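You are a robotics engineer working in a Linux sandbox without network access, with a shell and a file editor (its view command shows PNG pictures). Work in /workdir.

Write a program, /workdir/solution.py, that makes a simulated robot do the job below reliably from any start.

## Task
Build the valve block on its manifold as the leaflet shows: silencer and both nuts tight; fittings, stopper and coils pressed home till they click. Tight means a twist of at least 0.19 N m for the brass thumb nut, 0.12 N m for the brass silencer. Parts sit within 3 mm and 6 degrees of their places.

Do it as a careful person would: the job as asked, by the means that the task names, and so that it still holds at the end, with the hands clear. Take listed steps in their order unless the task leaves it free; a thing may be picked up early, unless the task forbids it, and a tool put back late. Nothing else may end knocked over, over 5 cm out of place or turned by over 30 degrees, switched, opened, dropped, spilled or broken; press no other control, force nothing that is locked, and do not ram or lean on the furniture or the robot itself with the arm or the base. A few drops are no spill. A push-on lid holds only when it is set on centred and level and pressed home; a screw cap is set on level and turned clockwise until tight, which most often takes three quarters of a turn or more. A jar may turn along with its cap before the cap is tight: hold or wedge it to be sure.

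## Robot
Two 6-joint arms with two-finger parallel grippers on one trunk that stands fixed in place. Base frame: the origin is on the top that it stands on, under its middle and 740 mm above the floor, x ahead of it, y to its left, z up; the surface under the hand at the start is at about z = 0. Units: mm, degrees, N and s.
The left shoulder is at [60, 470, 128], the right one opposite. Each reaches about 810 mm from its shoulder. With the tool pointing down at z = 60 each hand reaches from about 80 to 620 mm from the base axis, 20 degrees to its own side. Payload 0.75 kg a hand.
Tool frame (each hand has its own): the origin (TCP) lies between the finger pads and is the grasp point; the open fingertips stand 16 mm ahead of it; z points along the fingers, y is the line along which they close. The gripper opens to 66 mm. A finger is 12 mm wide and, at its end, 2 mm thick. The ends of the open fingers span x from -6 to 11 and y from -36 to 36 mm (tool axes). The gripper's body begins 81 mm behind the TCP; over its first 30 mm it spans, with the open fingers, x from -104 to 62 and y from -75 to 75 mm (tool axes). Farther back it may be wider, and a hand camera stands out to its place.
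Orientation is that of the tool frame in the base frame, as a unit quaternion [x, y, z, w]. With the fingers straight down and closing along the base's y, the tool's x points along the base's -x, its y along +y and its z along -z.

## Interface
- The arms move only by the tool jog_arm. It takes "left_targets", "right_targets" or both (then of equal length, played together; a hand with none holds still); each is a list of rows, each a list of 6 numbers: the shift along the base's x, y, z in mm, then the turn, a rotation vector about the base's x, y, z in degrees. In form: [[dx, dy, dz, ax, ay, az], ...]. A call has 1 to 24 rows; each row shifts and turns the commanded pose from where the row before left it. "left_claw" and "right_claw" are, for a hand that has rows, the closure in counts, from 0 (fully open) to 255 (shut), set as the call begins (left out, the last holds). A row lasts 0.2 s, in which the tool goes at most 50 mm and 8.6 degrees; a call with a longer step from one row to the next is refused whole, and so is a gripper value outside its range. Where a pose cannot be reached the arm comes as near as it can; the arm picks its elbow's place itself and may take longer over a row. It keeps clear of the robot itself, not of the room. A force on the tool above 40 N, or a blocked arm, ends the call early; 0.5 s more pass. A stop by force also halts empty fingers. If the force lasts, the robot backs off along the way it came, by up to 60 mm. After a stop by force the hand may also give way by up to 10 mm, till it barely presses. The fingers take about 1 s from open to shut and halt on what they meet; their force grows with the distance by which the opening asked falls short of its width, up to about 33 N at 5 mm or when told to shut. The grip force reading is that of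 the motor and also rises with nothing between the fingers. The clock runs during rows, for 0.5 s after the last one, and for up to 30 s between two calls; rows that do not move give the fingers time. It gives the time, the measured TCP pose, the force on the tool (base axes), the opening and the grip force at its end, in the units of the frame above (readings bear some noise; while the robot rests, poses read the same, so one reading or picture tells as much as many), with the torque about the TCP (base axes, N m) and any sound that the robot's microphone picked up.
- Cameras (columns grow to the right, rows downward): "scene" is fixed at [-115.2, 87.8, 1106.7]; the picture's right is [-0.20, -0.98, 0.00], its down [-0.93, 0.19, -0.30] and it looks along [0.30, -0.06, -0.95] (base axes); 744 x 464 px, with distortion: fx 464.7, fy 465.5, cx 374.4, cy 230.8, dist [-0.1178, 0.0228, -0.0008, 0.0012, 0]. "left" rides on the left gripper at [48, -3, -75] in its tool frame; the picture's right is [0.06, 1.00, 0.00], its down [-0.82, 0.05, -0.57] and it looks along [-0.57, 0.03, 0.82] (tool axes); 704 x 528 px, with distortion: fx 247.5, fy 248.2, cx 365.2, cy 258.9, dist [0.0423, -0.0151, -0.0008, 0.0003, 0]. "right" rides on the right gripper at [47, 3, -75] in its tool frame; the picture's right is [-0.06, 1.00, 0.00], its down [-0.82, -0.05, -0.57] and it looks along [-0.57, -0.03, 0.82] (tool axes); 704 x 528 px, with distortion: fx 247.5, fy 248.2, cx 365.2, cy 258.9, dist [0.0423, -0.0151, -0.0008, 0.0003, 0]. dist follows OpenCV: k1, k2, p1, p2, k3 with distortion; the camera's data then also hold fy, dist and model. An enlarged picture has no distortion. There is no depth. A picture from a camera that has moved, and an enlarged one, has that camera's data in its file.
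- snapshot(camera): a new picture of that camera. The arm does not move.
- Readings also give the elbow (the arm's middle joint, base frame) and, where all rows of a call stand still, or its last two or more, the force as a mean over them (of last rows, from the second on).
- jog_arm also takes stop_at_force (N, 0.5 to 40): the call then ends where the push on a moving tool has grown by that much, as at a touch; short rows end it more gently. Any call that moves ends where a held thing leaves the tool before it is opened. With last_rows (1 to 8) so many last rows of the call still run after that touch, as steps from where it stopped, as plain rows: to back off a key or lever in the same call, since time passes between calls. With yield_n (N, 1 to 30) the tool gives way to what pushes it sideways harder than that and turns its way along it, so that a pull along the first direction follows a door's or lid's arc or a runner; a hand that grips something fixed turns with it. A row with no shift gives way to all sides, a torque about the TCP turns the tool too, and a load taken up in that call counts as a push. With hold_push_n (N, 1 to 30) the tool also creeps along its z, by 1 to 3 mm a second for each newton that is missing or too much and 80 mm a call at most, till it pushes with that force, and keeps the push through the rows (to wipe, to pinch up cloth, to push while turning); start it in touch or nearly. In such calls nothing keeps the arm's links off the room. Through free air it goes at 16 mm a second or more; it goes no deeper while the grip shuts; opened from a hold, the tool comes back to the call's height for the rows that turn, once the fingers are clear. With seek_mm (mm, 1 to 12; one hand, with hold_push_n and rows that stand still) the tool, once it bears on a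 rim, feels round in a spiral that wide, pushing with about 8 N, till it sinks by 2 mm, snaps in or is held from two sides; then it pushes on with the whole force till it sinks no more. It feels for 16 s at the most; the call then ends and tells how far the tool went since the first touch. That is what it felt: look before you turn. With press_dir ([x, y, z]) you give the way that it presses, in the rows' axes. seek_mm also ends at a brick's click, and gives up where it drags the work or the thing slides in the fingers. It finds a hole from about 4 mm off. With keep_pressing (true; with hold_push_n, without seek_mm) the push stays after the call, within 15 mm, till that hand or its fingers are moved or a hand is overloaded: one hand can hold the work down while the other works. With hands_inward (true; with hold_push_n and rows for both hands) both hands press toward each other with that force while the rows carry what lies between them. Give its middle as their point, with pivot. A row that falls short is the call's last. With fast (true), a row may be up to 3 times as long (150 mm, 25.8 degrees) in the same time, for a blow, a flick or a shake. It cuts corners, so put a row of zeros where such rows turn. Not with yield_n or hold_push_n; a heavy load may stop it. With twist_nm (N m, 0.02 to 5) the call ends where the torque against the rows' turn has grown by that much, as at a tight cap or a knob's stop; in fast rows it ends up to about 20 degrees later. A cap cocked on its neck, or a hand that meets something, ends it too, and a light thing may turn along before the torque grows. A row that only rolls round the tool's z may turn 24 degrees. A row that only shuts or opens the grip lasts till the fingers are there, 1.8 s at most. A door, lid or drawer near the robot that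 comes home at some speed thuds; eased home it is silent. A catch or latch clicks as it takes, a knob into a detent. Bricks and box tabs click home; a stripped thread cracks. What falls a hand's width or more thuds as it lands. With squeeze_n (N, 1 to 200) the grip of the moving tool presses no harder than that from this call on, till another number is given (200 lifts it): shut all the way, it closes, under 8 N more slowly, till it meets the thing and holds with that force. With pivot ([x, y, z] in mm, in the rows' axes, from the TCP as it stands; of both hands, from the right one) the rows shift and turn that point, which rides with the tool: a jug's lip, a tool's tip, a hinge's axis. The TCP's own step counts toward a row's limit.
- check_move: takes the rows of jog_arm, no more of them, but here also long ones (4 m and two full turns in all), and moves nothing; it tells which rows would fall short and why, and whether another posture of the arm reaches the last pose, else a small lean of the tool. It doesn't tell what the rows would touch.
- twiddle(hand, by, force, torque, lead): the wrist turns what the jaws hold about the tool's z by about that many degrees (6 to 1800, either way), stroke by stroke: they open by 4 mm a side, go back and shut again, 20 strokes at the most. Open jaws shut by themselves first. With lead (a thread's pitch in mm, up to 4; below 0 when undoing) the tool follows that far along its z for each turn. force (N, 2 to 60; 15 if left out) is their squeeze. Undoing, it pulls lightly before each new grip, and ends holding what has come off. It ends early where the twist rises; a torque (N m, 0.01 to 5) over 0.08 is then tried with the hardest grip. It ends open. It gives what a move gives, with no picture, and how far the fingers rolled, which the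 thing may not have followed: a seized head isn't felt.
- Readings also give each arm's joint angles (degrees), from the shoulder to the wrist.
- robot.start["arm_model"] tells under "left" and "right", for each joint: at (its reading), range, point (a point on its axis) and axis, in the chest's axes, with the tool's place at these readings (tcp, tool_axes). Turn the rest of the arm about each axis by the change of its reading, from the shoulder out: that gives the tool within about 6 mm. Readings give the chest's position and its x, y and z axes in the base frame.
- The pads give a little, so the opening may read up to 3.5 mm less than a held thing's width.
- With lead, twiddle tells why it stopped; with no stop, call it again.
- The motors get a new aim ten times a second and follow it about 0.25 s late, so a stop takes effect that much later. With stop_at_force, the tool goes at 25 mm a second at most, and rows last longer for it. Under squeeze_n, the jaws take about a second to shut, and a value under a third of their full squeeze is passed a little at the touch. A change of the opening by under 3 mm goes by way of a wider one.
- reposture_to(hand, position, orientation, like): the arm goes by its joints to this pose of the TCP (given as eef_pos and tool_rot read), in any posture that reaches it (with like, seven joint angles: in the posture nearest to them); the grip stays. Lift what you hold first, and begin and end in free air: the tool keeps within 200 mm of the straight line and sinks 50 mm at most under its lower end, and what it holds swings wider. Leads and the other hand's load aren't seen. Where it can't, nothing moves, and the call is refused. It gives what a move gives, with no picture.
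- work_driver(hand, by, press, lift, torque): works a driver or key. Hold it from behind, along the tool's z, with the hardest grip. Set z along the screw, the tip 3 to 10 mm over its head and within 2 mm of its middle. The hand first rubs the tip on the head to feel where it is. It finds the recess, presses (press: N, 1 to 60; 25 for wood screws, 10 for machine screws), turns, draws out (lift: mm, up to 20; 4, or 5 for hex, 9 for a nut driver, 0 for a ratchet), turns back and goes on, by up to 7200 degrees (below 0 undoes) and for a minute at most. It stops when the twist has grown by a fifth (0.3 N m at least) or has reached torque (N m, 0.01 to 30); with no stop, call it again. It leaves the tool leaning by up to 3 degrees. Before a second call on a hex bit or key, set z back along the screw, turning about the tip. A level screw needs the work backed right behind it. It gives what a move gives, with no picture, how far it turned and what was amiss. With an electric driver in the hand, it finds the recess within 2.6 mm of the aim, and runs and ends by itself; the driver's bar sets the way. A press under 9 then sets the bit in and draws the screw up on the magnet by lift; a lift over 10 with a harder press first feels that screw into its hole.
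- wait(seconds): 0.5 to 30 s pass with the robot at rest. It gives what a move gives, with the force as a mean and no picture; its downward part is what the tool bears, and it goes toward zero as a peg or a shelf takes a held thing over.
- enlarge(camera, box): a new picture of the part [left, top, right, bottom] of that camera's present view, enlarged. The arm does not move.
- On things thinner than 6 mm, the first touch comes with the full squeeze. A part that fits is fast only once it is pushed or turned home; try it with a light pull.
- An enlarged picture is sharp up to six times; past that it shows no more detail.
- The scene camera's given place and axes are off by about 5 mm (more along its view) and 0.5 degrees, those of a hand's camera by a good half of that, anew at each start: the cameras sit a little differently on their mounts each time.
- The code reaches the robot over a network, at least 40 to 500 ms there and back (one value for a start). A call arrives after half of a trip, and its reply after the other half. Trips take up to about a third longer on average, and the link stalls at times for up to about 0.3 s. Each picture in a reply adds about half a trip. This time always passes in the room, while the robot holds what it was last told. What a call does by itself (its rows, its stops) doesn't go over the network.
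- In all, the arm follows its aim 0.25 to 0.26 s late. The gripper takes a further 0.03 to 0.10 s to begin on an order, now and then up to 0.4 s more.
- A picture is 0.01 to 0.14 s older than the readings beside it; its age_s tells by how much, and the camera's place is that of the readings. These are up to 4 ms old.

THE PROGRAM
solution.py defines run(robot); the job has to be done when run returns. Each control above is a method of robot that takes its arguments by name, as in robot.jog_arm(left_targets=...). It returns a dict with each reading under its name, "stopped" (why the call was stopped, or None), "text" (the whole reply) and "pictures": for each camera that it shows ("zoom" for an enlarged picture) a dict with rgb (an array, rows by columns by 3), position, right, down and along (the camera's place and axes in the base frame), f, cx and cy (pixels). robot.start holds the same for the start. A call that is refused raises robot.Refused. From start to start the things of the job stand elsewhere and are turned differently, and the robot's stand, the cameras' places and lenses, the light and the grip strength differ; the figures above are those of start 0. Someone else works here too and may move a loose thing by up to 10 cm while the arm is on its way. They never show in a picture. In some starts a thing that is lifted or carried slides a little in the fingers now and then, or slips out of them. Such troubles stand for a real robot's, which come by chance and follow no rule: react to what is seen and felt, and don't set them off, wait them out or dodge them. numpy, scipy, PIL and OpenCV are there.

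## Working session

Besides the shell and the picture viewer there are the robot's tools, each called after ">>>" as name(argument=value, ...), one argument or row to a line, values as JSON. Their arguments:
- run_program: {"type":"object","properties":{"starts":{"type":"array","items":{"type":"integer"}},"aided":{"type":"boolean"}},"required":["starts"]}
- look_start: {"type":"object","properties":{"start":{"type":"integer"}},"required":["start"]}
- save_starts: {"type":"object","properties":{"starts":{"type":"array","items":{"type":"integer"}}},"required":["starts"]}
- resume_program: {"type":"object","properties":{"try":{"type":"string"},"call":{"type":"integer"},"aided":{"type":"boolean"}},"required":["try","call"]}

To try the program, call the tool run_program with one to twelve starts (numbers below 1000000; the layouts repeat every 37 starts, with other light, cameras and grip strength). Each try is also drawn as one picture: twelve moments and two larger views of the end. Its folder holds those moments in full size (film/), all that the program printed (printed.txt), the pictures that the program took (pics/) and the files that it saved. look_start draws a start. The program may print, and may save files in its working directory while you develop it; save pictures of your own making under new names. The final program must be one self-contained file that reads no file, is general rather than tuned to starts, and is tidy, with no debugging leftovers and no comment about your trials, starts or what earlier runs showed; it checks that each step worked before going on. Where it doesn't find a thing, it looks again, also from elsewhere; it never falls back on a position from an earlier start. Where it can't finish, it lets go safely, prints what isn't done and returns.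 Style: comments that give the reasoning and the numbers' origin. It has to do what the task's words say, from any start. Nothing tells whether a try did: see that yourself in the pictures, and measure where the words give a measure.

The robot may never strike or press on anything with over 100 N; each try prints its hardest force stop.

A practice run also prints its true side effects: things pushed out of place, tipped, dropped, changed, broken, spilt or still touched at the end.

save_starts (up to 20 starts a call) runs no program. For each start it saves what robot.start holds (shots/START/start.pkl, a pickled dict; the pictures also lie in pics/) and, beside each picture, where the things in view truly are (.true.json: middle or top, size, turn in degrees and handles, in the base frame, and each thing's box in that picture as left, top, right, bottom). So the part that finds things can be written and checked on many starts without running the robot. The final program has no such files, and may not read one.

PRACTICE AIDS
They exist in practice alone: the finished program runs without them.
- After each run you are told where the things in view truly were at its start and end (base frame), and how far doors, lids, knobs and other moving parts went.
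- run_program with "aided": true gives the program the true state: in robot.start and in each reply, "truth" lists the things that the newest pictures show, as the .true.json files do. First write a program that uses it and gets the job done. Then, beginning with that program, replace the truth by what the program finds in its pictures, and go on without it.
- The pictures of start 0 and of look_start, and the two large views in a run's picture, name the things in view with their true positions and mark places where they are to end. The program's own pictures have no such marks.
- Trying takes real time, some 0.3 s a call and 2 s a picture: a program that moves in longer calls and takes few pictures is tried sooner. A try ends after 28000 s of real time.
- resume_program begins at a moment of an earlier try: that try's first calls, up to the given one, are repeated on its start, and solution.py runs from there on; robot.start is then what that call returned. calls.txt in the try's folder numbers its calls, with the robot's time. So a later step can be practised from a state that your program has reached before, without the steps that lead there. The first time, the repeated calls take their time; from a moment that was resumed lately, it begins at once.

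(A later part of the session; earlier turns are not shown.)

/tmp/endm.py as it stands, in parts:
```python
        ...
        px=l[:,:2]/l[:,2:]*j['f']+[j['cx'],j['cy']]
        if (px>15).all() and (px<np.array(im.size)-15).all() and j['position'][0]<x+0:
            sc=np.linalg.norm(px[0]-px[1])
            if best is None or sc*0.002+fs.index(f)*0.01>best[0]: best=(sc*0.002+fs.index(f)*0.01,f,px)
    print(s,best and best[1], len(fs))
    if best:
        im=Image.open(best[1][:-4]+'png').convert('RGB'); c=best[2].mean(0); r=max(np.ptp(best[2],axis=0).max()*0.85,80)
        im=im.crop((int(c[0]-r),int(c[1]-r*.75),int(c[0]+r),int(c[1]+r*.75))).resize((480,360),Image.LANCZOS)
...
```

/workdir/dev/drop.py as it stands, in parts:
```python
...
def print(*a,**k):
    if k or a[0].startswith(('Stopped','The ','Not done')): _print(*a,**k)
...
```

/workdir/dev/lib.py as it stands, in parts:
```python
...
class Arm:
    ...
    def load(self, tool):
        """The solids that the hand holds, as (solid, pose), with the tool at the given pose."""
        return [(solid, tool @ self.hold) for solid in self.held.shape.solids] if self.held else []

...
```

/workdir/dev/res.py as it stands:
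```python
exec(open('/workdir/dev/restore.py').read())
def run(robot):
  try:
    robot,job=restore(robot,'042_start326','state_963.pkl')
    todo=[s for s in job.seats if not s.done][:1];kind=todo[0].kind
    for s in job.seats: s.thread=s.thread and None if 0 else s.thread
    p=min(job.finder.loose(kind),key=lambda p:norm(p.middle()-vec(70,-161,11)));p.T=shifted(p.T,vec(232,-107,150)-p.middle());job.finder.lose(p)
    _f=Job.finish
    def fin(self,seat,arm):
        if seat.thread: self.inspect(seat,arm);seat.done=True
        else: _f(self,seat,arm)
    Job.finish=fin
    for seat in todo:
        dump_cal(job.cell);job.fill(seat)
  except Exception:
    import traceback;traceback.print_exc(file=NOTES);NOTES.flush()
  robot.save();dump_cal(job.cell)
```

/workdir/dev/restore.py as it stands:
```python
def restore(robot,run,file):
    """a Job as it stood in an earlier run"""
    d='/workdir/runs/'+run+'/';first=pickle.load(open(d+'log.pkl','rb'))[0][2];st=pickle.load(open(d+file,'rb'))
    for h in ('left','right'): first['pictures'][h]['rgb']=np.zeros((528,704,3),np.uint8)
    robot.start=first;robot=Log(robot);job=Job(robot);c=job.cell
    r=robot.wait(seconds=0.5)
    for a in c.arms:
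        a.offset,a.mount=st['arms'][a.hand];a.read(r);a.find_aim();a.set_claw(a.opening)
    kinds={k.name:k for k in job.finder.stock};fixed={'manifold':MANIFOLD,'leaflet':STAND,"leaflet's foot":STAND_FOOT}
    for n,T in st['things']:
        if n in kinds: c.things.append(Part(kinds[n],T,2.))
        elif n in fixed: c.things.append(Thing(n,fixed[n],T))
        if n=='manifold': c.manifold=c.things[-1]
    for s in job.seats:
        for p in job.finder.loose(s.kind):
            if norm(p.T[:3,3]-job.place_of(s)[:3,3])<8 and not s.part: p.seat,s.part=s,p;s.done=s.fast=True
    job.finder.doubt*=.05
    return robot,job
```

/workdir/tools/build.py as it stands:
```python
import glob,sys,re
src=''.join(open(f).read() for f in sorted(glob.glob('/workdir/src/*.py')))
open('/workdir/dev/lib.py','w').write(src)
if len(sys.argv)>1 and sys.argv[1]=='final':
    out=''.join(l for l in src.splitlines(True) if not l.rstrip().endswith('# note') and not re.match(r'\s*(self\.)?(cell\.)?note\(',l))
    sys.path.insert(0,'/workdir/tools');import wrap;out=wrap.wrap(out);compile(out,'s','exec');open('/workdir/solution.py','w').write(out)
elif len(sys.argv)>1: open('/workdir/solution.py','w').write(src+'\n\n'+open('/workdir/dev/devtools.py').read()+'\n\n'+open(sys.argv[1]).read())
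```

View /tmp/m.png

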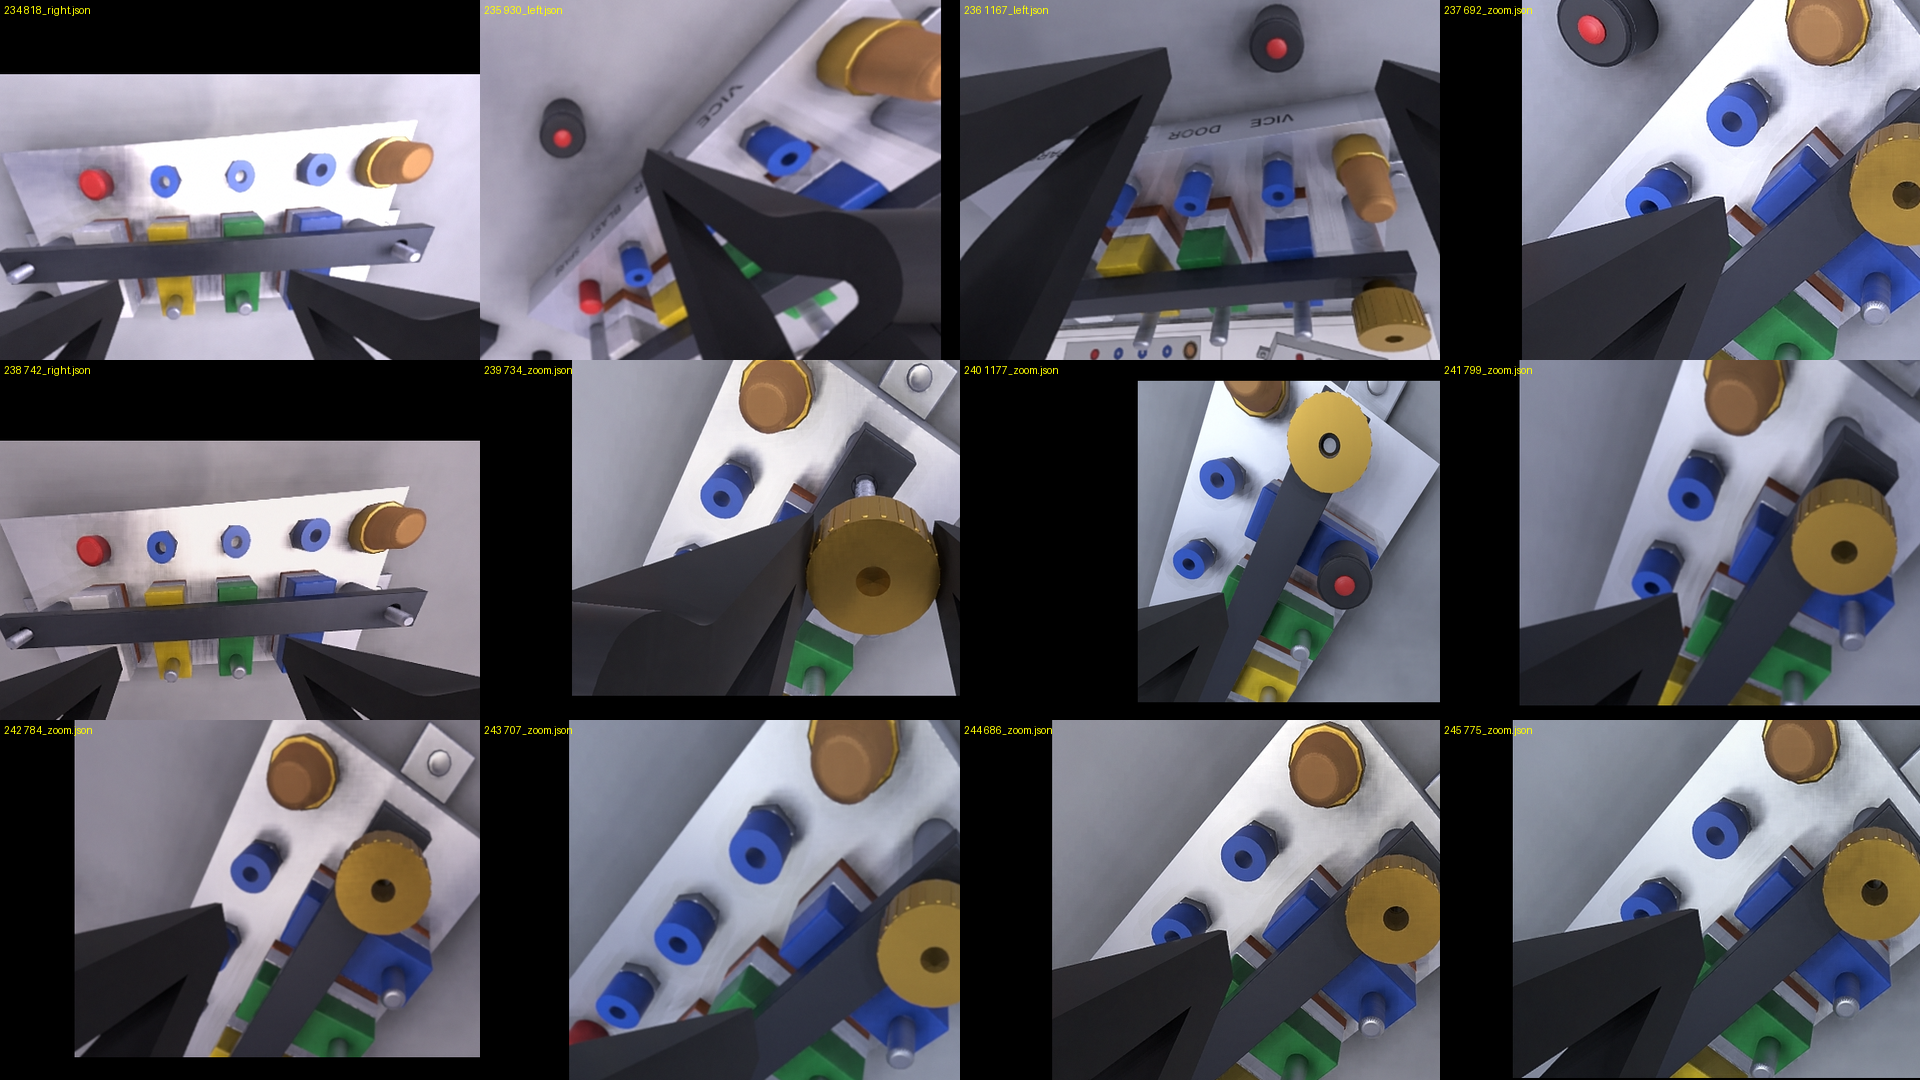

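```bash
cd /workdir && sed -e 's#pts=np.array(.*#pts=np.array([[x-48,y-63,30],[x-48,y-21,32],[x-48,y-80,30],[x-48,y-63,45]],float)#' -e "s#and j\['position'\]\[0\]<x+0##" -e 's#sc\*0.002+fs.index(f)\*0.01#-np.linalg.norm(px[0]-[j["cx"],j["cy"]])/j["f"]*0+ (j["position"][0]<x-5)*1.0 + ((px[0][1]-j["cy"])/j["f"]<-0.05)*2.0+fs.index(f)*0.01#g' -e 's#\*0.85,80#*1.3,70#' /tmp/endm.py > /tmp/endm2.py && python3 /tmp/endm2.py 048
```

```text
234 runs/048_start234/pics/1029_zoom.json 178
235 runs/048_start235/pics/808_zoom.json 159
236 runs/048_start236/pics/1165_zoom.json 201
237 runs/048_start237/pics/829_zoom.json 163
238 runs/048_start238/pics/921_zoom.json 189
239 runs/048_start239/pics/1078_zoom.json 175
240 runs/048_start240/pics/918_zoom.json 154
241 runs/048_start241/pics/1020_zoom.json 188
242 runs/048_start242/pics/931_zoom.json 175
243 runs/048_start243/pics/1216_right.json 178
244 runs/048_start244/pics/1263_right.json 171
245 runs/048_start245/pics/969_zoom.json 177
```

```bash
cd /workdir && cat runs/048_start236/printed.txt | head -12; cat tools/res.sh; cat dev/full.py; sed -n 1,200p dev/devtools.py | head -120
```

```text
Trying the green valve again: the left arm was stopped on its way: the pose is out of its reach.
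Trying the green valve again: the left arm was stopped: the pose is out of its reach.
Trying the green valve again: the left arm was stopped on its way: the pose is out of its reach.
Trying the green valve again: the left arm was stopped: the pose is out of its reach.
Trying the green valve again: the left arm was stopped: the pose is out of its reach.
Trying the green valve again: the left arm was stopped: the pose is out of its reach.
silencer - tight: the fingers slipped on it at 0.30 N m
fitting 1 - clicked home
fitting 2 - clicked home
fitting 3 - clicked home
stopper - clicked home
seal 1 - in its place
#!/bin/bash
# res.sh RUN_startN STATE NSEATS : build a program that goes on from a dumped state
cat > /workdir/dev/res.py <<X
exec(open('/workdir/dev/restore.py').read())
def run(robot):
  try:
    robot,job=restore(robot,'$1','state_$2.pkl')
    for seat in [s for s in job.seats if not s.done][:$3]:
        dump_cal(job.cell);job.fill(seat)
  except Exception:
    import traceback;traceback.print_exc(file=NOTES);NOTES.flush()
  robot.save();dump_cal(job.cell)
X
cd /workdir && python3 tools/build.py dev/res.py
import traceback
_run=run;_init=Job.__init__;JOBS=[]
def _keep(self,robot): _init(self,robot);JOBS.append(self)
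Job.__init__=_keep
_fill=Job.fill
def _fill2(self,seat):
    dump_cal(self.cell);dump_cal(self.cell,'state_%d.pkl'%(len(self.cell.robot.log)-1));self.cell.robot.save();_fill(self,seat)
Job.fill=_fill2
_print=print
def print(*a,**k):
    if k or a[0].startswith(('Stopped','The ','Not done')): _print(*a,**k)
def run(robot):
    robot=Log(robot)
    try: _run(robot)
    except Exception: traceback.print_exc(file=NOTES);NOTES.flush();_print('CRASH')
    finally:
        robot.save()
        if JOBS and JOBS[0].cell.manifold: dump_cal(JOBS[0].cell)
import pickle, time, os
np.set_printoptions(suppress=True,linewidth=200,precision=2)
class Log:
    def __init__(s,robot): s.r=robot; s.log=[('start',{},s.slim(robot.start))]; s.start=robot.start; s.Refused=robot.Refused
    def slim(s,r):
        r=dict(r); r['pictures']={c:{k:v for k,v in p.items() if k!='rgb'} for c,p in r.get('pictures',{}).items()}; return r
    def __getattr__(s,n):
        def f(**k):
            r=getattr(s.r,n)(**k); s.log.append((n,k,s.slim(r))); return r
        return f
    def save(s): pickle.dump(s.log,open('log.pkl','wb'))
NOTES=open('notes.txt','w') if 'runs' in os.getcwd() else None
def _short(v):
    if isinstance(v,np.ndarray) and v.shape==(4,4): return '@(%.1f %.1f %.1f h%.0f t%.0f)'%(*v[:3,3],heading(v[:3,0] if abs(v[2,2])>.7 else v[:3,2]),angle_between(v[:3,2],EZ))
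    if isinstance(v,(float,np.floating)): return '%.2f'%v
    return str(v)
def _note(self,*values):
    log=self.robot.log;t=next((r['time'] for _,_,r in log[::-1] if 'time' in r),0)
    print('c%d t%.0f cpu%.0f'%(len(log)-1,t,time.process_time()),*map(_short,values),file=NOTES,flush=True)
Cell.note=_note
def dump_cal(c,f='cal.pkl'): pickle.dump(dict(s=[(a.hand,)+tuple(r) for a,*r in c.sightings],M=c.manifold.T,arms={a.hand:(a.offset,a.mount) for a in c.arms},things=[(t.name,t.T) for t in c.things]),open(f,'wb'))
```

View /tmp/m.png

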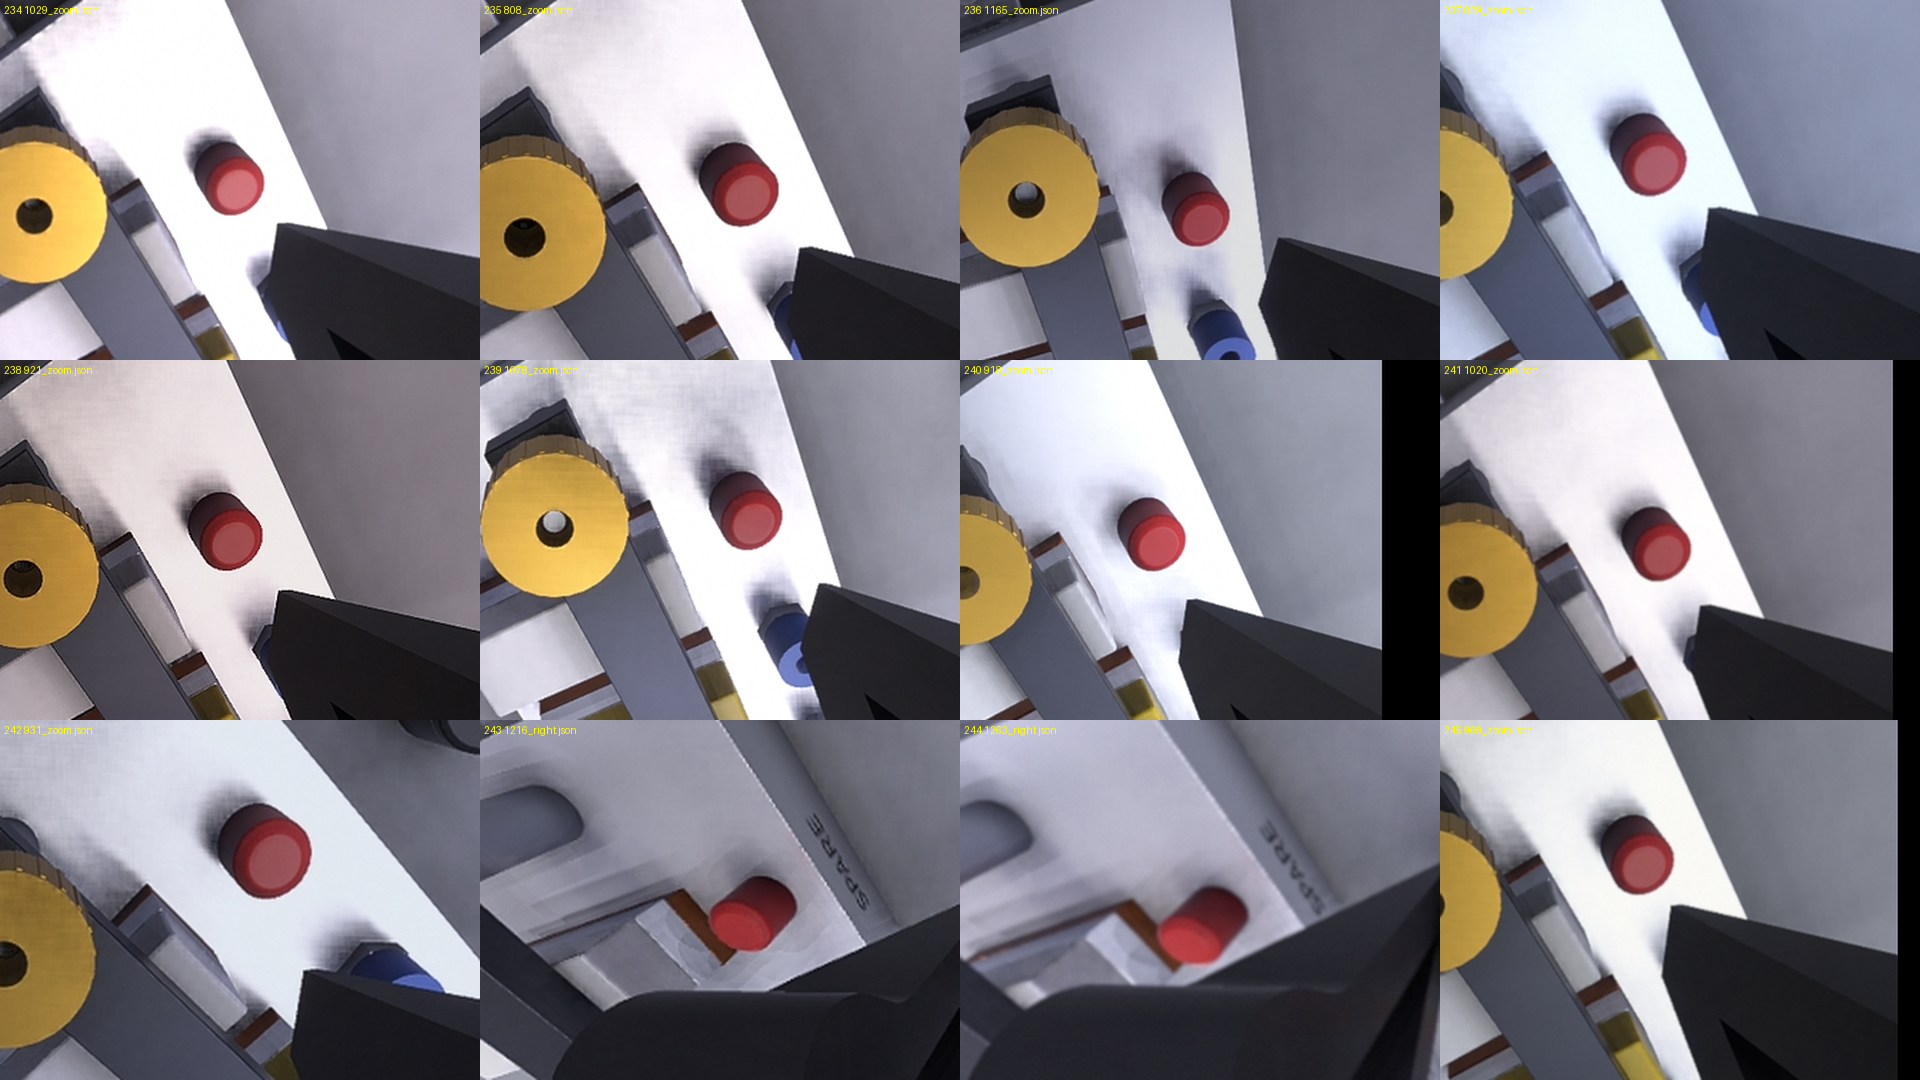

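```bash
cd /workdir && mkdir -p bak/src_048 && cp src/*.py bak/src_048/ && python3 tools/build.py dev/full.py && cat dev/nf.sh dev/sum.sh
```

```text
#!/bin/bash
f () 
{ 
    awk -v a=$2 -v b=$3 '{c=substr($1,2)+0} c>=a&&c<=b' ../runs/$1/notes.txt | grep -v " try \|blob" | sed 's/ t[0-9]* cpu[0-9]*//; s/  */ /g' | cut -c1-170;
    echo
}
f "$@"
#!/bin/bash
# sum.sh run: the moves and troubles
grep -h " == \|TROUBLE\|Traceback\|Error" /workdir/runs/$1/notes.txt | sed 's/ cpu[0-9]*//; s/\.00//g' | cut -c1-${2:-150}
```

>>> run_program(
  starts=[236,234],
  aided=true,
)

```text
start 236: the program ran to its end; ended at 1927 s after 1695 calls; force stops 0; side effects: none; picture: runs/049_start236/film.png
truly, at the start (base frame, mm): orange seal plate middle [289.0, 251.0, 4.0], turned 26.0 degrees; orange seal plate middle [-35.0, 160.0, 4.0], turned -10.0 degrees; orange seal plate middle [434.0, 429.0, 4.0], turned 9.0 degrees; orange seal plate middle [176.0, 320.0, 4.0], turned -89.0 degrees; blue valve middle [89.0, 142.0, 23.0], turned -19.0 degrees; green valve middle [184.0, 419.0, 23.0], turned -33.0 degrees; yellow valve middle [277.0, 477.0, 23.0], turned 179.0 degrees; white blanking block middle [288.0, 326.0, 14.0], turned 145.0 degrees; clamping strap middle [364.0, 258.0, 5.0], turned 101.0 degrees; black coil middle [154.0, 153.0, 13.0], turned -125.0 degrees; black coil middle [6.0, -93.0, 13.0], turned -171.0 degrees; black coil middle [357.0, -95.0, 13.0], turned -35.0 degrees; brass thumb nut middle [341.0, -330.0, 9.0], turned -88.0 degrees; brass thumb nut middle [336.0, 17.0, 9.0], turned -31.0 degrees; blue air fitting middle [158.0, 201.0, 16.0], turned -23.0 degrees; blue air fitting middle [234.0, -144.0, 16.0], turned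 -85.0 degrees
truly, at the end (base frame, mm): orange seal plate middle [261.0, 59.0, 30.0], turned 90.0 degrees; orange seal plate middle [261.0, 17.0, 30.0], turned -91.0 degrees; orange seal plate middle [261.0, 101.0, 30.0], turned 90.0 degrees; orange seal plate middle [261.0, 143.0, 30.0], turned -90.0 degrees; blue valve middle [261.0, 143.0, 57.0], turned -90.0 degrees; green valve middle [261.0, 101.0, 57.0], turned -90.0 degrees; yellow valve middle [261.0, 59.0, 57.0], turned -90.0 degrees; white blanking block middle [261.0, 17.0, 48.0], turned 90.0 degrees; clamping strap middle [249.0, 80.0, 67.0], turned 90.0 degrees; black coil middle [277.0, 143.0, 75.0], turned -126.0 degrees; black coil middle [277.0, 59.0, 75.0], turned 68.0 degrees; black coil middle [277.0, 101.0, 75.0], turned 18.0 degrees; brass thumb nut middle [249.0, -20.0, 81.0], turned -91.0 degrees; brass thumb nut middle [249.0, 180.0, 81.0], turned -112.0 degrees; blue air fitting middle [213.0, 143.0, 32.0], turned -41.0 degrees; blue air fitting middle [213.0, 101.0, 32.0], turned -87.0 degrees
The valve block is built.

start 234: the program ran to its end; ended at 1353 s after 1019 calls; force stops 0; side effects: none; picture: runs/049_start234/film.png
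truly, at the start (base frame, mm): orange seal plate middle [337.0, 32.0, 4.0], turned 153.0 degrees; orange seal plate middle [234.0, 458.0, 4.0], turned -98.0 degrees; orange seal plate middle [268.0, 274.0, 4.0], turned -111.0 degrees; orange seal plate middle [68.0, 80.0, 4.0], turned -139.0 degrees; blue valve middle [179.0, 276.0, 23.0], turned 29.0 degrees; green valve middle [12.0, 274.0, 23.0], turned -150.0 degrees; yellow valve middle [181.0, 378.0, 23.0], turned -116.0 degrees; white blanking block middle [94.0, -39.0, 14.0], turned -45.0 degrees; clamping strap middle [358.0, 243.0, 5.0], turned -91.0 degrees; black coil middle [303.0, -173.0, 13.0], turned -166.0 degrees; black coil middle [108.0, -150.0, 13.0], turned -3.0 degrees; brass thumb nut middle [415.0, -3.0, 9.0], turned 127.0 degrees; brass thumb nut middle [9.0, -246.0, 9.0], turned 102.0 degrees; blue air fitting middle [315.0, -438.0, 16.0], turned 42.0 degrees; blue air fitting middle [174.0, -425.0, 16.0], turned 172.0 degrees; blue air fitting middle [342.0, -231.0, 16.0], turned 73.0 degrees
truly, at the end (base frame, mm): orange seal plate middle [261.0, -41.0, 30.0], turned -90.0 degrees; orange seal plate middle [261.0, 1.0, 30.0], turned -90.0 degrees; orange seal plate middle [261.0, 43.0, 30.0], turned -90.0 degrees; orange seal plate middle [261.0, -83.0, 30.0], turned -90.0 degrees; blue valve middle [261.0, 43.0, 57.0], turned -89.0 degrees; green valve middle [261.0, 1.0, 57.0], turned -91.0 degrees; yellow valve middle [261.0, -41.0, 57.0], turned -91.0 degrees; white blanking block middle [261.0, -83.0, 48.0], turned 90.0 degrees; clamping strap middle [248.0, -19.0, 67.0], turned -90.0 degrees; black coil middle [277.0, -41.0, 75.0], turned 88.0 degrees; black coil middle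 [277.0, 43.0, 75.0], turned 86.0 degrees; black coil middle [277.0, 1.0, 75.0], turned 84.0 degrees; brass thumb nut middle [249.0, 80.0, 81.0], turned -121.0 degrees; brass thumb nut middle [249.0, -120.0, 81.0], turned 24.0 degrees; blue air fitting middle [213.0, 1.0, 32.0], turned 117.0 degrees; blue air fitting middle [213.0, -41.0, 32.0], turned -128.0 degrees
The valve block is built.
```

```bash
cd /workdir && cp bak/final_048.py solution.py && cd dev && ./sum.sh 049_start236 170; echo; ./sum.sh 049_start234 170 | grep -A2 -B2 TROUBLE
```

```text
c113 t146 == silencer silencer @(398.6 68.8 -0.5 h0 t0) left lean 0 w 23.60 cost 5.23 home
c282 t407 == fitting 1 fitting @(164.1 196.2 -0.4 h0 t0) left lean 0 w 15 cost 1.41 home
c308 t447 == fitting 2 fitting @(237.7 -147.6 -0.6 h0 t0) right lean 5 w 15 cost 7.09 home
c329 t486 == fitting 3 fitting @(355.3 -280.5 -1.2 h0 t0) right lean 0 w 15 cost 1.75 home
c351 t521 == stopper stopper @(319.6 -117.5 -1.2 h-0 t0) right lean 0 w 15 cost 5.05 home
c382 t552 == seal 1 seal @(183.0 316.0 0.6 h1 t0) left lean 5 w 22 cost 13.46 home
c408 t596 == seal 2 seal @(442.2 423.6 1.7 h98 t0) left lean 0 w 22 cost 2.64 home
c430 t634 == seal 3 seal @(293.0 254.3 -0.3 h115 t0) left lean 0 w 22 cost 3.12 home
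c433 t639 TROUBLE the seal does not lie as it seemed to
c440 t644 == seal 3 seal @(295.1 247.4 0.7 h115 t0) left lean 0 w 22 cost 3.41 home
c474 t679 == seal 4 seal @(-31.2 161.5 -0.9 h79 t0) left lean 10 w 22 cost 13.70 home
c509 t721 == blue valve blue valve @(94.1 141.4 -1.0 h70 t0) left lean 0 w 56 cost 5.23 home
c544 t760 == green valve green valve @(192.1 415.9 0.9 h56 t0) left lean 10 w 56 cost 33.67 home
c551 t772 TROUBLE the left arm was stopped: the pose is out of its reach
c566 t776 == green valve green valve @(192.2 416.7 0.5 h56 t0) left lean 10 w 56 cost 43.80 home
c572 t786 TROUBLE the left arm was stopped on its way: the pose is out of its reach
c597 t790 == green valve green valve @(192.2 416.7 0.5 h56 t0) left lean 10 w 56 cost 53.80 home
c603 t803 TROUBLE the left arm was stopped on its way: the pose is out of its reach
c631 t806 == green valve green valve @(192.2 416.7 0.5 h56 t0) left lean 10 w 56 cost 63.80 home
c637 t820 TROUBLE the left arm was stopped on its way: the pose is out of its reach
c665 t824 == green valve green valve @(192.2 416.7 0.5 h56 t0) left lean 10 w 56 cost 73.80 home
c671 t837 TROUBLE the left arm was stopped: the pose is out of its reach
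c699 t841 == green valve green valve @(192.2 416.7 0.3 h56 t0) left lean 10 w 56 cost 84 home
c705 t854 TROUBLE the left arm was stopped on its way: the pose is out of its reach
c733 t858 == green valve green valve @(192.2 416.7 0.3 h56 t0) left lean 10 w 56 cost 94 home
c739 t871 TROUBLE the left arm was stopped on its way: the pose is out of its reach
c767 t875 == green valve green valve @(192.2 416.7 0.3 h56 t0) left lean 10 w 56 cost 104 home
c773 t888 TROUBLE the left arm was stopped: the pose is out of its reach
c801 t892 == green valve green valve @(192.3 416.8 0.4 h56 t0) left lean 10 w 56 cost 113.95 home
c807 t905 TROUBLE the left arm was stopped on its way: the pose is out of its reach
c835 t909 == green valve green valve @(192.3 416.8 0.4 h56 t0) left lean 10 w 56 cost 123.95 home
c841 t922 TROUBLE the left arm was stopped on its way: the pose is out of its reach
c869 t926 == green valve green valve @(192.3 416.8 0.4 h56 t0) left lean 10 w 56 cost 133.95 home
c875 t939 TROUBLE the left arm was stopped on its way: the pose is out of its reach
c903 t943 == green valve green valve @(192.3 416.8 0.4 h56 t0) left lean 10 w 56 cost 143.95 home
c909 t956 TROUBLE the left arm was stopped on its way: the pose is out of its reach
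c937 t960 == green valve green valve @(192.3 416.8 0.4 h56 t0) left lean 10 w 56 cost 153.95 home
c946 t977 TROUBLE the left arm was stopped: the pose is out of its reach
c974 t981 == green valve green valve @(192.2 416.7 0.3 h56 t1) left lean 10 w 56 cost 164.08 home
c980 t994 TROUBLE the left arm was stopped on its way: the pose is out of its reach
c1008 t998 == green valve green valve @(192.2 416.7 0.3 h56 t1) left lean 10 w 56 cost 174.08 home
c1014 t1011 TROUBLE the left arm was stopped: the pose is out of its reach
c1041 t1015 == green valve green valve @(192.1 416.7 0.4 h56 t0) left lean 15 w 56 cost 187.82 home
c1048 t1030 TROUBLE the left arm was stopped on its way: the pose is out of its reach
c1076 t1033 == green valve green valve @(192.1 416.7 0.4 h56 t0) left lean 10 w 56 cost 193.99 home
c1082 t1047 TROUBLE the left arm was stopped: the pose is out of its reach
c1135 t1051 == green valve green valve @(192.3 416.7 0.4 h56 t1) left lean 20 w 8.89 cost 81.36 @(110.0 210.0 0.0 h90 t0)
c1145 t1082 TROUBLE the green valve slipped out of the fingers
c1188 t1097 == green valve green valve @(204.4 437.7 -1.3 h69 t0) left lean 35 w 56 cost 60.08 @(110.0 210.0 0.0 h0 t0)
c1208 t1136 == green valve green valve @(110.9 207.5 0.0 h0 t0) left lean 0 w 22 cost 2.63 home
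c1231 t1168 == yellow valve yellow valve @(285.8 472.9 0.3 h-91 t1) left lean 0 w 22 cost 3.13 home
c1255 t1204 == blanking block blanking block @(295.6 321.8 1.8 h55 t2) left lean 0 w 56 cost 4.98 home
c1275 t1235 == strap strap @(370.0 253.0 1.0 h11 t0) left lean 0 w 18 cost 3.57 home
c1300 t1274 == left nut thumb nut @(339.7 13.7 0.1 h0 t0) left lean 0 w 26 cost 1.80 home
c1466 t1543 == right nut thumb nut @(341.0 -332.7 -1.1 h-0 t0) right lean 0 w 26 cost 1.36 home
c1596 t1770 == coil 1 coil @(159.4 151.9 -0.3 h-0 t0) left lean 0 w 22 cost 3.78 home
c1623 t1811 == coil 2 coil @(360.4 -98.7 0.2 h0 t0) left lean 20 w 22 cost 22.22 home
c1662 t1856 == coil 3 coil @(8.0 -93.4 0.6 h0 t0) right lean 10 w 22 cost 19.37 home
```

```bash
cd /workdir/dev && ./nf.sh 049_start236 540 606; python3 - <<'E'
import pickle,numpy as np
np.set_printoptions(suppress=True,linewidth=200,precision=1)
L=pickle.load(open('../runs/049_start236/log.pkl','rb'))
for c in list(range(543,556))+list(range(565,575))+list(range(597,606)):
    n,k,r=L[c]
    rows=k.get('left_targets')
    print(c,n,len(rows) if rows else '', np.sum(rows,0) if rows else '', r.get('left_eef_pos'), r.get('left_joint angles'), r.get('stopped'))
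    t=r['text']
    if 'reach' in t or n=='check_move': print('     ',[l for l in t.splitlines() if 'reach' in l or 'short' in l or n=='check_move'][:2])
E
```

```text
c544 == green valve green valve @(192.1 415.9 0.9 h56 t0) left lean 10.00 w 56 cost 33.67 home
c549 pinpoint green valve 0.83 0.91 @(192.2 416.7 0.5 h56 t0) [ 0.74 0.42 -0.38 -0.16 0. -0.08]
c551 TROUBLE the left arm was stopped: the pose is out of its reach
c566 == green valve green valve @(192.2 416.7 0.5 h56 t0) left lean 10.00 w 56 cost 43.80 home
c572 TROUBLE the left arm was stopped on its way: the pose is out of its reach
c597 == green valve green valve @(192.2 416.7 0.5 h56 t0) left lean 10.00 w 56 cost 53.80 home
c603 TROUBLE the left arm was stopped on its way: the pose is out of its reach

543 check_move 20 [-75.2 271.4 -79.1  19.1   9.2  56.6] None None None
      ['every row is in reach']
544 check_move 20 [-79.8 273.3 -82.2  19.1   9.2  56.6] None None None
      ["left hand would fall short: row 16, 17, 18, 19, 20 (row 16: the arm would meet the robot's body; short by 4.0 mm and 0.0 degrees; no clear posture reaches the last pose from here; it does with the tool turned by [-11.0, 9.0, 6.0] degrees about the base axes)"]
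545 check_move 24 [-75.7 272.1 -33.1  10.2   4.4  57.2] None None None
      ['every row is in reach']
546 check_move 24 [-75.7 272.1 -33.1  10.1   4.4  57.2] None None None
      ['every row is in reach']
547 jog_arm 16 [-75.7 272.1 -33.1  10.    4.4  57.2] [189.9, 423.5, 81.5] [24.5, -26.7, 0.0, 145.9, -3.5, 73.2, -12.0] None
548 snapshot   None None None
549 enlarge   None None None
550 jog_arm 5 [ -0.7   0.2 -36.   -0.2  -0.   -0.3] [189.0, 423.8, 61.1] [24.5, -24.0, 0.0, 148.6, -3.5, 67.9, -12.0] None
      ["left hand out of reach, approached as far as the arm can: row 2 (row 2: the arm would meet the robot's body; short by 3.0 mm and 0.0 degrees)"]
551 wait   [188.7, 424.0, 60.7] [24.5, -24.0, 0.0, 148.7, -3.5, 67.8, -12.0] None
552 jog_arm 1 [0. 0. 0. 0. 0. 0.] [188.6, 424.0, 60.6] [24.5, -24.0, 0.0, 148.7, -3.5, 67.8, -12.0] None
553 jog_arm 6 [ 1.4 -0.3 47.  -0.  -0.3  0.1] [187.3, 424.5, 104.0] [24.5, -29.6, 0.0, 143.1, -3.3, 79.3, -12.5] None
554 jog_arm 1 [0. 0. 0. 0. 0. 0.] [187.4, 424.4, 104.1] [24.5, -29.6, 0.0, 143.1, -3.3, 79.3, -12.5] None
555 check_move 20 [ -1.8   0.7 -75.1  -0.3  -0.1  -0. ] None None None
      ["left hand would fall short: row 20 (row 20: the arm would meet the robot's body; short by 4.0 mm and 0.0 degrees; no clear posture reaches the last pose from here; it does with the tool turned by [-12.0, 9.0, 3.0] degrees about the base axes)"]
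565 check_move 20 [ -3.2   1.2 -73.4   5.3   8.    0.1] None None None
      ["left hand would fall short: row 16 (row 16: the arm would meet the robot's body; short by 7.0 mm and 0.0 degrees; no clear posture reaches the last pose from here; it does with the tool turned by [-11.0, 8.0, 6.0] degrees about the base axes)"]
566 check_move 20 [  2.5  11.1 -75.3 -70.4   0.4 -74.9] None None None
      ["left hand would fall short: row 16, 17, 18, 19, 20 (row 16: the arm would meet the robot's body; short by 14.0 mm and 0.0 degrees; no clear posture reaches the last pose from here)"]
567 check_move 20 [  0.9   0.1 -24.3  -0.2  -0.3   0.3] None None None
      ['every row is in reach']
568 jog_arm 7 [  0.9   0.1 -24.3  -0.2  -0.3   0.3] [189.6, 425.3, 90.4] [24.2, -27.8, 0.0, 144.8, -3.7, 75.6, -12.0] None
      ["left hand out of reach, approached as far as the arm can: row 3 (row 3: the arm would meet the robot's body; short by 10.0 mm and 0.0 degrees)"]
569 wait   [189.3, 425.3, 89.4] [24.2, -27.8, 0.0, 145.0, -3.7, 75.5, -12.0] None
570 check_move 20 [ 0.8 -1.2 -7.6 -0.4 -0.5 -0.3] None None None
      ['every row is in reach']
571 jog_arm 7 [ 0.8 -1.2 -7.6 -0.4 -0.5 -0.3] [189.9, 425.3, 89.1] [24.2, -27.8, 0.0, 145.0, -3.6, 75.2, -12.0] None
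      ["left hand out of reach, approached as far as the arm can: row 3 (row 3: the arm would meet the robot's body; short by 10.0 mm and 0.0 degrees)"]
572 wait   [189.7, 425.5, 88.9] [24.2, -27.8, 0.0, 145.1, -3.7, 75.2, -12.0] None
573 jog_arm 1 [0. 0. 0. 0. 0. 0.] [189.6, 425.5, 88.8] [24.2, -27.8, 0.0, 145.1, -3.7, 75.2, -12.0] None
574 jog_arm 6 [ 0.9 -0.9 46.9 -0.1 -0.3  0.5] [188.7, 425.5, 132.4] [24.2, -31.9, 0.0, 138.8, -3.5, 85.7, -12.1] None
597 check_move 20 [   4.    13.  -101.3  -83.7    3.1  -68.5] None None None
      ["left hand would fall short: row 16, 17, 18, 19, 20 (row 16: the arm would meet the robot's body; short by 13.0 mm and 0.0 degrees; no clear posture reaches the last pose from here)"]
598 check_move 20 [ -0.   -1.5 -52.7  -0.4  -0.1  -0.4] None None None
      ['every row is in reach']
599 jog_arm 8 [ -0.   -1.5 -52.7  -0.4  -0.1  -0.4] [188.4, 424.4, 90.6] [24.2, -28.0, 0.0, 144.9, -3.3, 75.7, -11.6] None
      ["left hand out of reach, approached as far as the arm can: row 4 (row 4: the arm would meet the robot's body; short by 11.0 mm and 0.0 degrees)"]
600 wait   [188.3, 424.4, 89.9] [24.2, -27.8, 0.0, 144.9, -3.3, 75.7, -11.6] None
601 check_move 20 [ 1.4 -0.6 -8.2 -0.3 -0.7 -0.7] None None None
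      ['every row is in reach']
602 jog_arm 7 [ 1.4 -0.6 -8.2 -0.3 -0.7 -0.7] [189.0, 423.5, 83.8] [24.4, -27.1, 0.0, 145.7, -3.3, 73.9, -11.7] None
      ["left hand out of reach, approached as far as the arm can: row 3 (row 3: the arm would meet the robot's body; short by 5.0 mm and 0.0 degrees)"]
603 wait   [188.8, 423.6, 83.5] [24.4, -27.0, 0.0, 145.8, -3.3, 73.8, -11.7] None
604 jog_arm 1 [0. 0. 0. 0. 0. 0.] [188.6, 423.6, 83.4] [24.5, -27.0, 0.0, 145.8, -3.3, 73.8, -11.7] None
605 jog_arm 6 [ 0.6 -0.6 46.6 -0.  -0.2  0.4] [185.9, 424.3, 127.5] [24.6, -31.6, 0.0, 139.7, -3.2, 85.1, -12.0] None
```

```bash
cd /workdir/dev && cat restore.py; ls ../runs/049_start236 | tr '\n' ' '; python3 - <<'E'
import pickle,numpy as np,re
np.set_printoptions(suppress=True,linewidth=200,precision=1)
L=pickle.load(open('../runs/049_start236/log.pkl','rb'))
for c in list(range(534,545))+list(range(575,598)):
    n,k,r=L[c]
    rows=k.get('left_targets')
    if n=='check_move': print(c,np.sum(rows,0),r['text'].replace("left hand would fall short: ","").replace("the arm would meet the robot's body","BODY")[:170])
E
```

```text
def restore(robot,run,file):
    """a Job as it stood in an earlier run"""
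    d='/workdir/runs/'+run+'/';first=pickle.load(open(d+'log.pkl','rb'))[0][2];st=pickle.load(open(d+file,'rb'))
    for h in ('left','right'): first['pictures'][h]['rgb']=np.zeros((528,704,3),np.uint8)
    robot.start=first;robot=Log(robot);job=Job(robot);c=job.cell
    r=robot.wait(seconds=0.5)
    for a in c.arms:
        a.offset,a.mount=st['arms'][a.hand];a.read(r);a.find_aim();a.set_claw(a.opening)
    kinds={k.name:k for k in job.finder.stock};fixed={'manifold':MANIFOLD,'leaflet':STAND,"leaflet's foot":STAND_FOOT}
    for n,T in st['things']:
        if n in kinds: c.things.append(Part(kinds[n],T,2.))
        elif n in fixed: c.things.append(Thing(n,fixed[n],T))
        if n=='manifold': c.manifold=c.things[-1]
    for s in job.seats:
        for p in job.finder.loose(s.kind):
            if norm(p.T[:3,3]-job.place_of(s)[:3,3])<8 and not s.part: p.seat,s.part=s,p;s.done=s.fast=True
    job.finder.doubt*=.05
    return robot,job
cal.pkl calls.txt film film.png log.pkl notes.txt pics printed.txt solution.py state_113.pkl state_1229.pkl state_1255.pkl state_1275.pkl state_1300.pkl state_1466.pkl state_1596.pkl state_1621.pkl state_1650.pkl state_282.pkl state_308.pkl state_329.pkl state_351.pkl state_372.pkl state_408.pkl state_430.pkl state_462.pkl state_501.pkl state_533.pkl 534 [-78.4 272.8 -83.8  10.    4.5  56.9] row 20 (row 20: BODY; short by 7.0 mm and 0.0 degrees; no clear posture reaches the last pose from here; it does with the tool turned by [-12.0, 9.0, 3.0] degrees about t
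535 [-77.7 272.5 -79.8  10.    4.5  56.9] every row is in reach
536 [-82.4 274.4 -82.9  10.    4.5  56.9] row 16, 17, 18, 19, 20 (row 16: BODY; short by 5.0 mm and 0.0 degrees; no clear posture reaches the last pose from here)
537 [-77.3 272.5 -83.3  14.5   6.8  56.8] every row is in reach
538 [-82.  274.4 -86.4  14.5   6.9  56.7] row 16, 17, 18, 19, 20 (row 16: BODY; short by 6.0 mm and 0.0 degrees; no clear posture reaches the last pose from here; it does with the tool turned by [-23.0, 18.0, 9.0
539 [-76.4 272.  -79.4  14.5   6.8  56.8] every row is in reach
540 [-81.1 273.9 -82.5  14.5   6.9  56.8] row 16, 17, 18, 19, 20 (row 16: BODY; short by 5.0 mm and 0.0 degrees; no clear posture reaches the last pose from here; it does with the tool turned by [-11.0, 9.0, 4.0]
541 [-76.3 272.1 -82.9  19.1   9.2  56.6] every row is in reach
542 [-81.  274.  -86.   19.1   9.2  56.6] row 16, 17, 18, 19, 20 (row 16: BODY; short by 5.0 mm and 0.0 degrees; no clear posture reaches the last pose from here; it does with the tool turned by [-11.0, 9.0, 6.0]
543 [-75.2 271.4 -79.1  19.1   9.2  56.6] every row is in reach
544 [-79.8 273.3 -82.2  19.1   9.2  56.6] row 16, 17, 18, 19, 20 (row 16: BODY; short by 4.0 mm and 0.0 degrees; no clear posture reaches the last pose from here; it does with the tool turned by [-11.0, 9.0, 6.0]
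576 [  -2.7   -0.8 -103.4   -0.6    0.1   -0.7] row 20 (row 20: BODY; short by 4.0 mm and 0.0 degrees; no clear posture reaches the last pose from here; it does with the tool turned by [-12.0, 9.0, 3.0] degrees about t
577 [ -2.1  -1.2 -99.4  -0.6   0.1  -0.7] every row is in reach
578 [  -6.7    0.7 -102.5   -0.6    0.1   -0.7] row 16 (row 16: BODY; short by 5.0 mm and 0.0 degrees; no clear posture reaches the last pose from here; it does with the tool turned by [-23.0, 18.0, 6.0] degrees about 
579 [  -1.6   -1.1 -102.9    2.2    4.1   -0.6] every row is in reach
580 [  -6.3    0.7 -105.9    2.2    4.2   -0.6] row 16 (row 16: BODY; short by 7.0 mm and 0.0 degrees; no clear posture reaches the last pose from here; it does with the tool turned by [-23.0, 17.0, 9.0] degrees about 
581 [ -0.8  -1.7 -99.    2.2   4.1  -0.6] every row is in reach
582 [  -5.4    0.2 -102.     2.2    4.2   -0.6] row 16 (row 16: BODY; short by 5.0 mm and 0.0 degrees; no clear posture reaches the last pose from here; it does with the tool turned by [-11.0, 9.0, 4.0] degrees about t
583 [  -0.6   -1.5 -102.4    5.     8.2   -0.5] every row is in reach
584 [  -5.3    0.4 -105.5    5.     8.3   -0.5] row 16 (row 16: BODY; short by 7.0 mm and 0.0 degrees; no clear posture reaches the last pose from here; it does with the tool turned by [-11.0, 8.0, 6.0] degrees about t
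585 [  0.5  -2.2 -98.6   5.    8.2  -0.5] every row is in reach
586 [  -4.1   -0.3 -101.7    5.     8.2   -0.5] row 16 (row 16: BODY; short by 5.0 mm and 0.0 degrees; no clear posture reaches the last pose from here; it does with the tool turned by [-11.0, 8.0, 6.0] degrees about t
587 [   1.5    9.6 -103.6  -70.6    0.8  -75.7] row 16, 17, 18, 19, 20 (row 16: BODY; short by 14.0 mm and 0.0 degrees; no clear posture reaches the last pose from here)
588 [   2.8   11.6 -100.8  -70.6    0.7  -75.6] row 16, 17, 18, 19, 20 (row 16: BODY; short by 13.0 mm and 0.0 degrees; no clear posture reaches the last pose from here)
589 [   1.9   10.  -103.7  -77.2    1.8  -72.3] row 16, 17, 18, 19, 20 (row 16: BODY; short by 14.0 mm and 0.0 degrees; no clear posture reaches the last pose from here)
590 [  -3.3    2.4 -101.2  -77.     1.6  -72.6] row 16, 17, 18, 19, 20 (row 16: BODY; short by 19.0 mm and 0.0 degrees; no clear posture reaches the last pose from here)
591 [   3.4   12.3 -101.   -77.3    1.8  -72.2] row 16, 17, 18, 19, 20 (row 16: BODY; short by 13.0 mm and 0.0 degrees; no clear posture reaches the last pose from here)
592 [   2.3   11.  -100.7   -8.4   25.8   87.5] row 16, 17, 18, 19, 20 (row 16: BODY; short by 17.0 mm and 0.0 degrees; no clear posture reaches the last pose from here)
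593 [   2.8   11.6 -100.8   -9.6   31.1   86.9] row 16, 17, 18, 19, 20 (row 16: BODY; short by 15.0 mm and 0.0 degrees; no clear posture reaches the last pose from here)
594 [   1.1    9.1 -103.8   -8.5   25.9   87.4] row 16, 17, 18, 19, 20 (row 16: BODY; short by 18.0 mm and 0.0 degrees; no clear posture reaches the last pose from here)
595 [   2.3   10.5 -103.8  -83.7    3.1  -68.6] row 16, 17, 18, 19, 20 (row 16: BODY; short by 14.0 mm and 0.0 degrees; no clear posture reaches the last pose from here)
596 [   1.5    9.6 -103.6   -9.6   31.2   86.8] row 16, 17, 18, 19, 20 (row 16: BODY; short by 18.0 mm and 0.0 degrees; no clear posture reaches the last pose from here)
597 [   4.    13.  -101.3  -83.7    3.1  -68.5] row 16, 17, 18, 19, 20 (row 16: BODY; short by 13.0 mm and 0.0 degrees; no clear posture reaches the last pose from here)
```

```bash
cd /workdir && python3 - <<'E'
import glob,json,numpy as np
for s in range(37):
    seen={}
    for f in glob.glob(f'shots/{s}/**/*.true.json',recursive=True):
        j=json.load(open(f))
        items=j if isinstance(j,list) else j.get('things',j)
        for t in items:
            m=t.get('middle') or t.get('top')
            if m is None: continue
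            seen[(t['name'],round(m[0]),round(m[1]))]=1
    out=[]
    for n,x,y in seen:
        d=min(np.hypot(x-60,abs(y)-470),999); m=np.hypot(x,y)
        if d<165: out.append(f'{n}({x},{y}) base {d:.0f}')
        if m<100: out.append(f'{n}({x},{y}) mast {m:.0f}')
    print(s,len(seen),'; '.join(out))
E
grep -l "out of its reach" runs/0[34]*/notes.txt | while read f; do echo $f $(grep -c "TROUBLE.*out of its reach" $f); done
```

```text
0 0 
1 0 
2 0 
3 0 
4 0 
5 0 
6 0 
7 0 
8 0 
9 0 
10 0 
11 0 
12 0 
13 0 
14 0 
15 0 
16 0 
17 0 
18 0 
19 0 
20 0 
21 0 
22 0 
23 0 
24 0 
25 0 
26 0 
27 0 
28 0 
29 0 
30 0 
31 0 
32 0 
33 0 
34 0 
35 0 
36 0 
runs/030_start14/notes.txt 2
runs/033_start310/notes.txt 2
runs/042_start324/notes.txt 1
runs/044_start326/notes.txt 4
runs/045_start326/notes.txt 4
runs/047_start332/notes.txt 3
runs/049_start236/notes.txt 17
```

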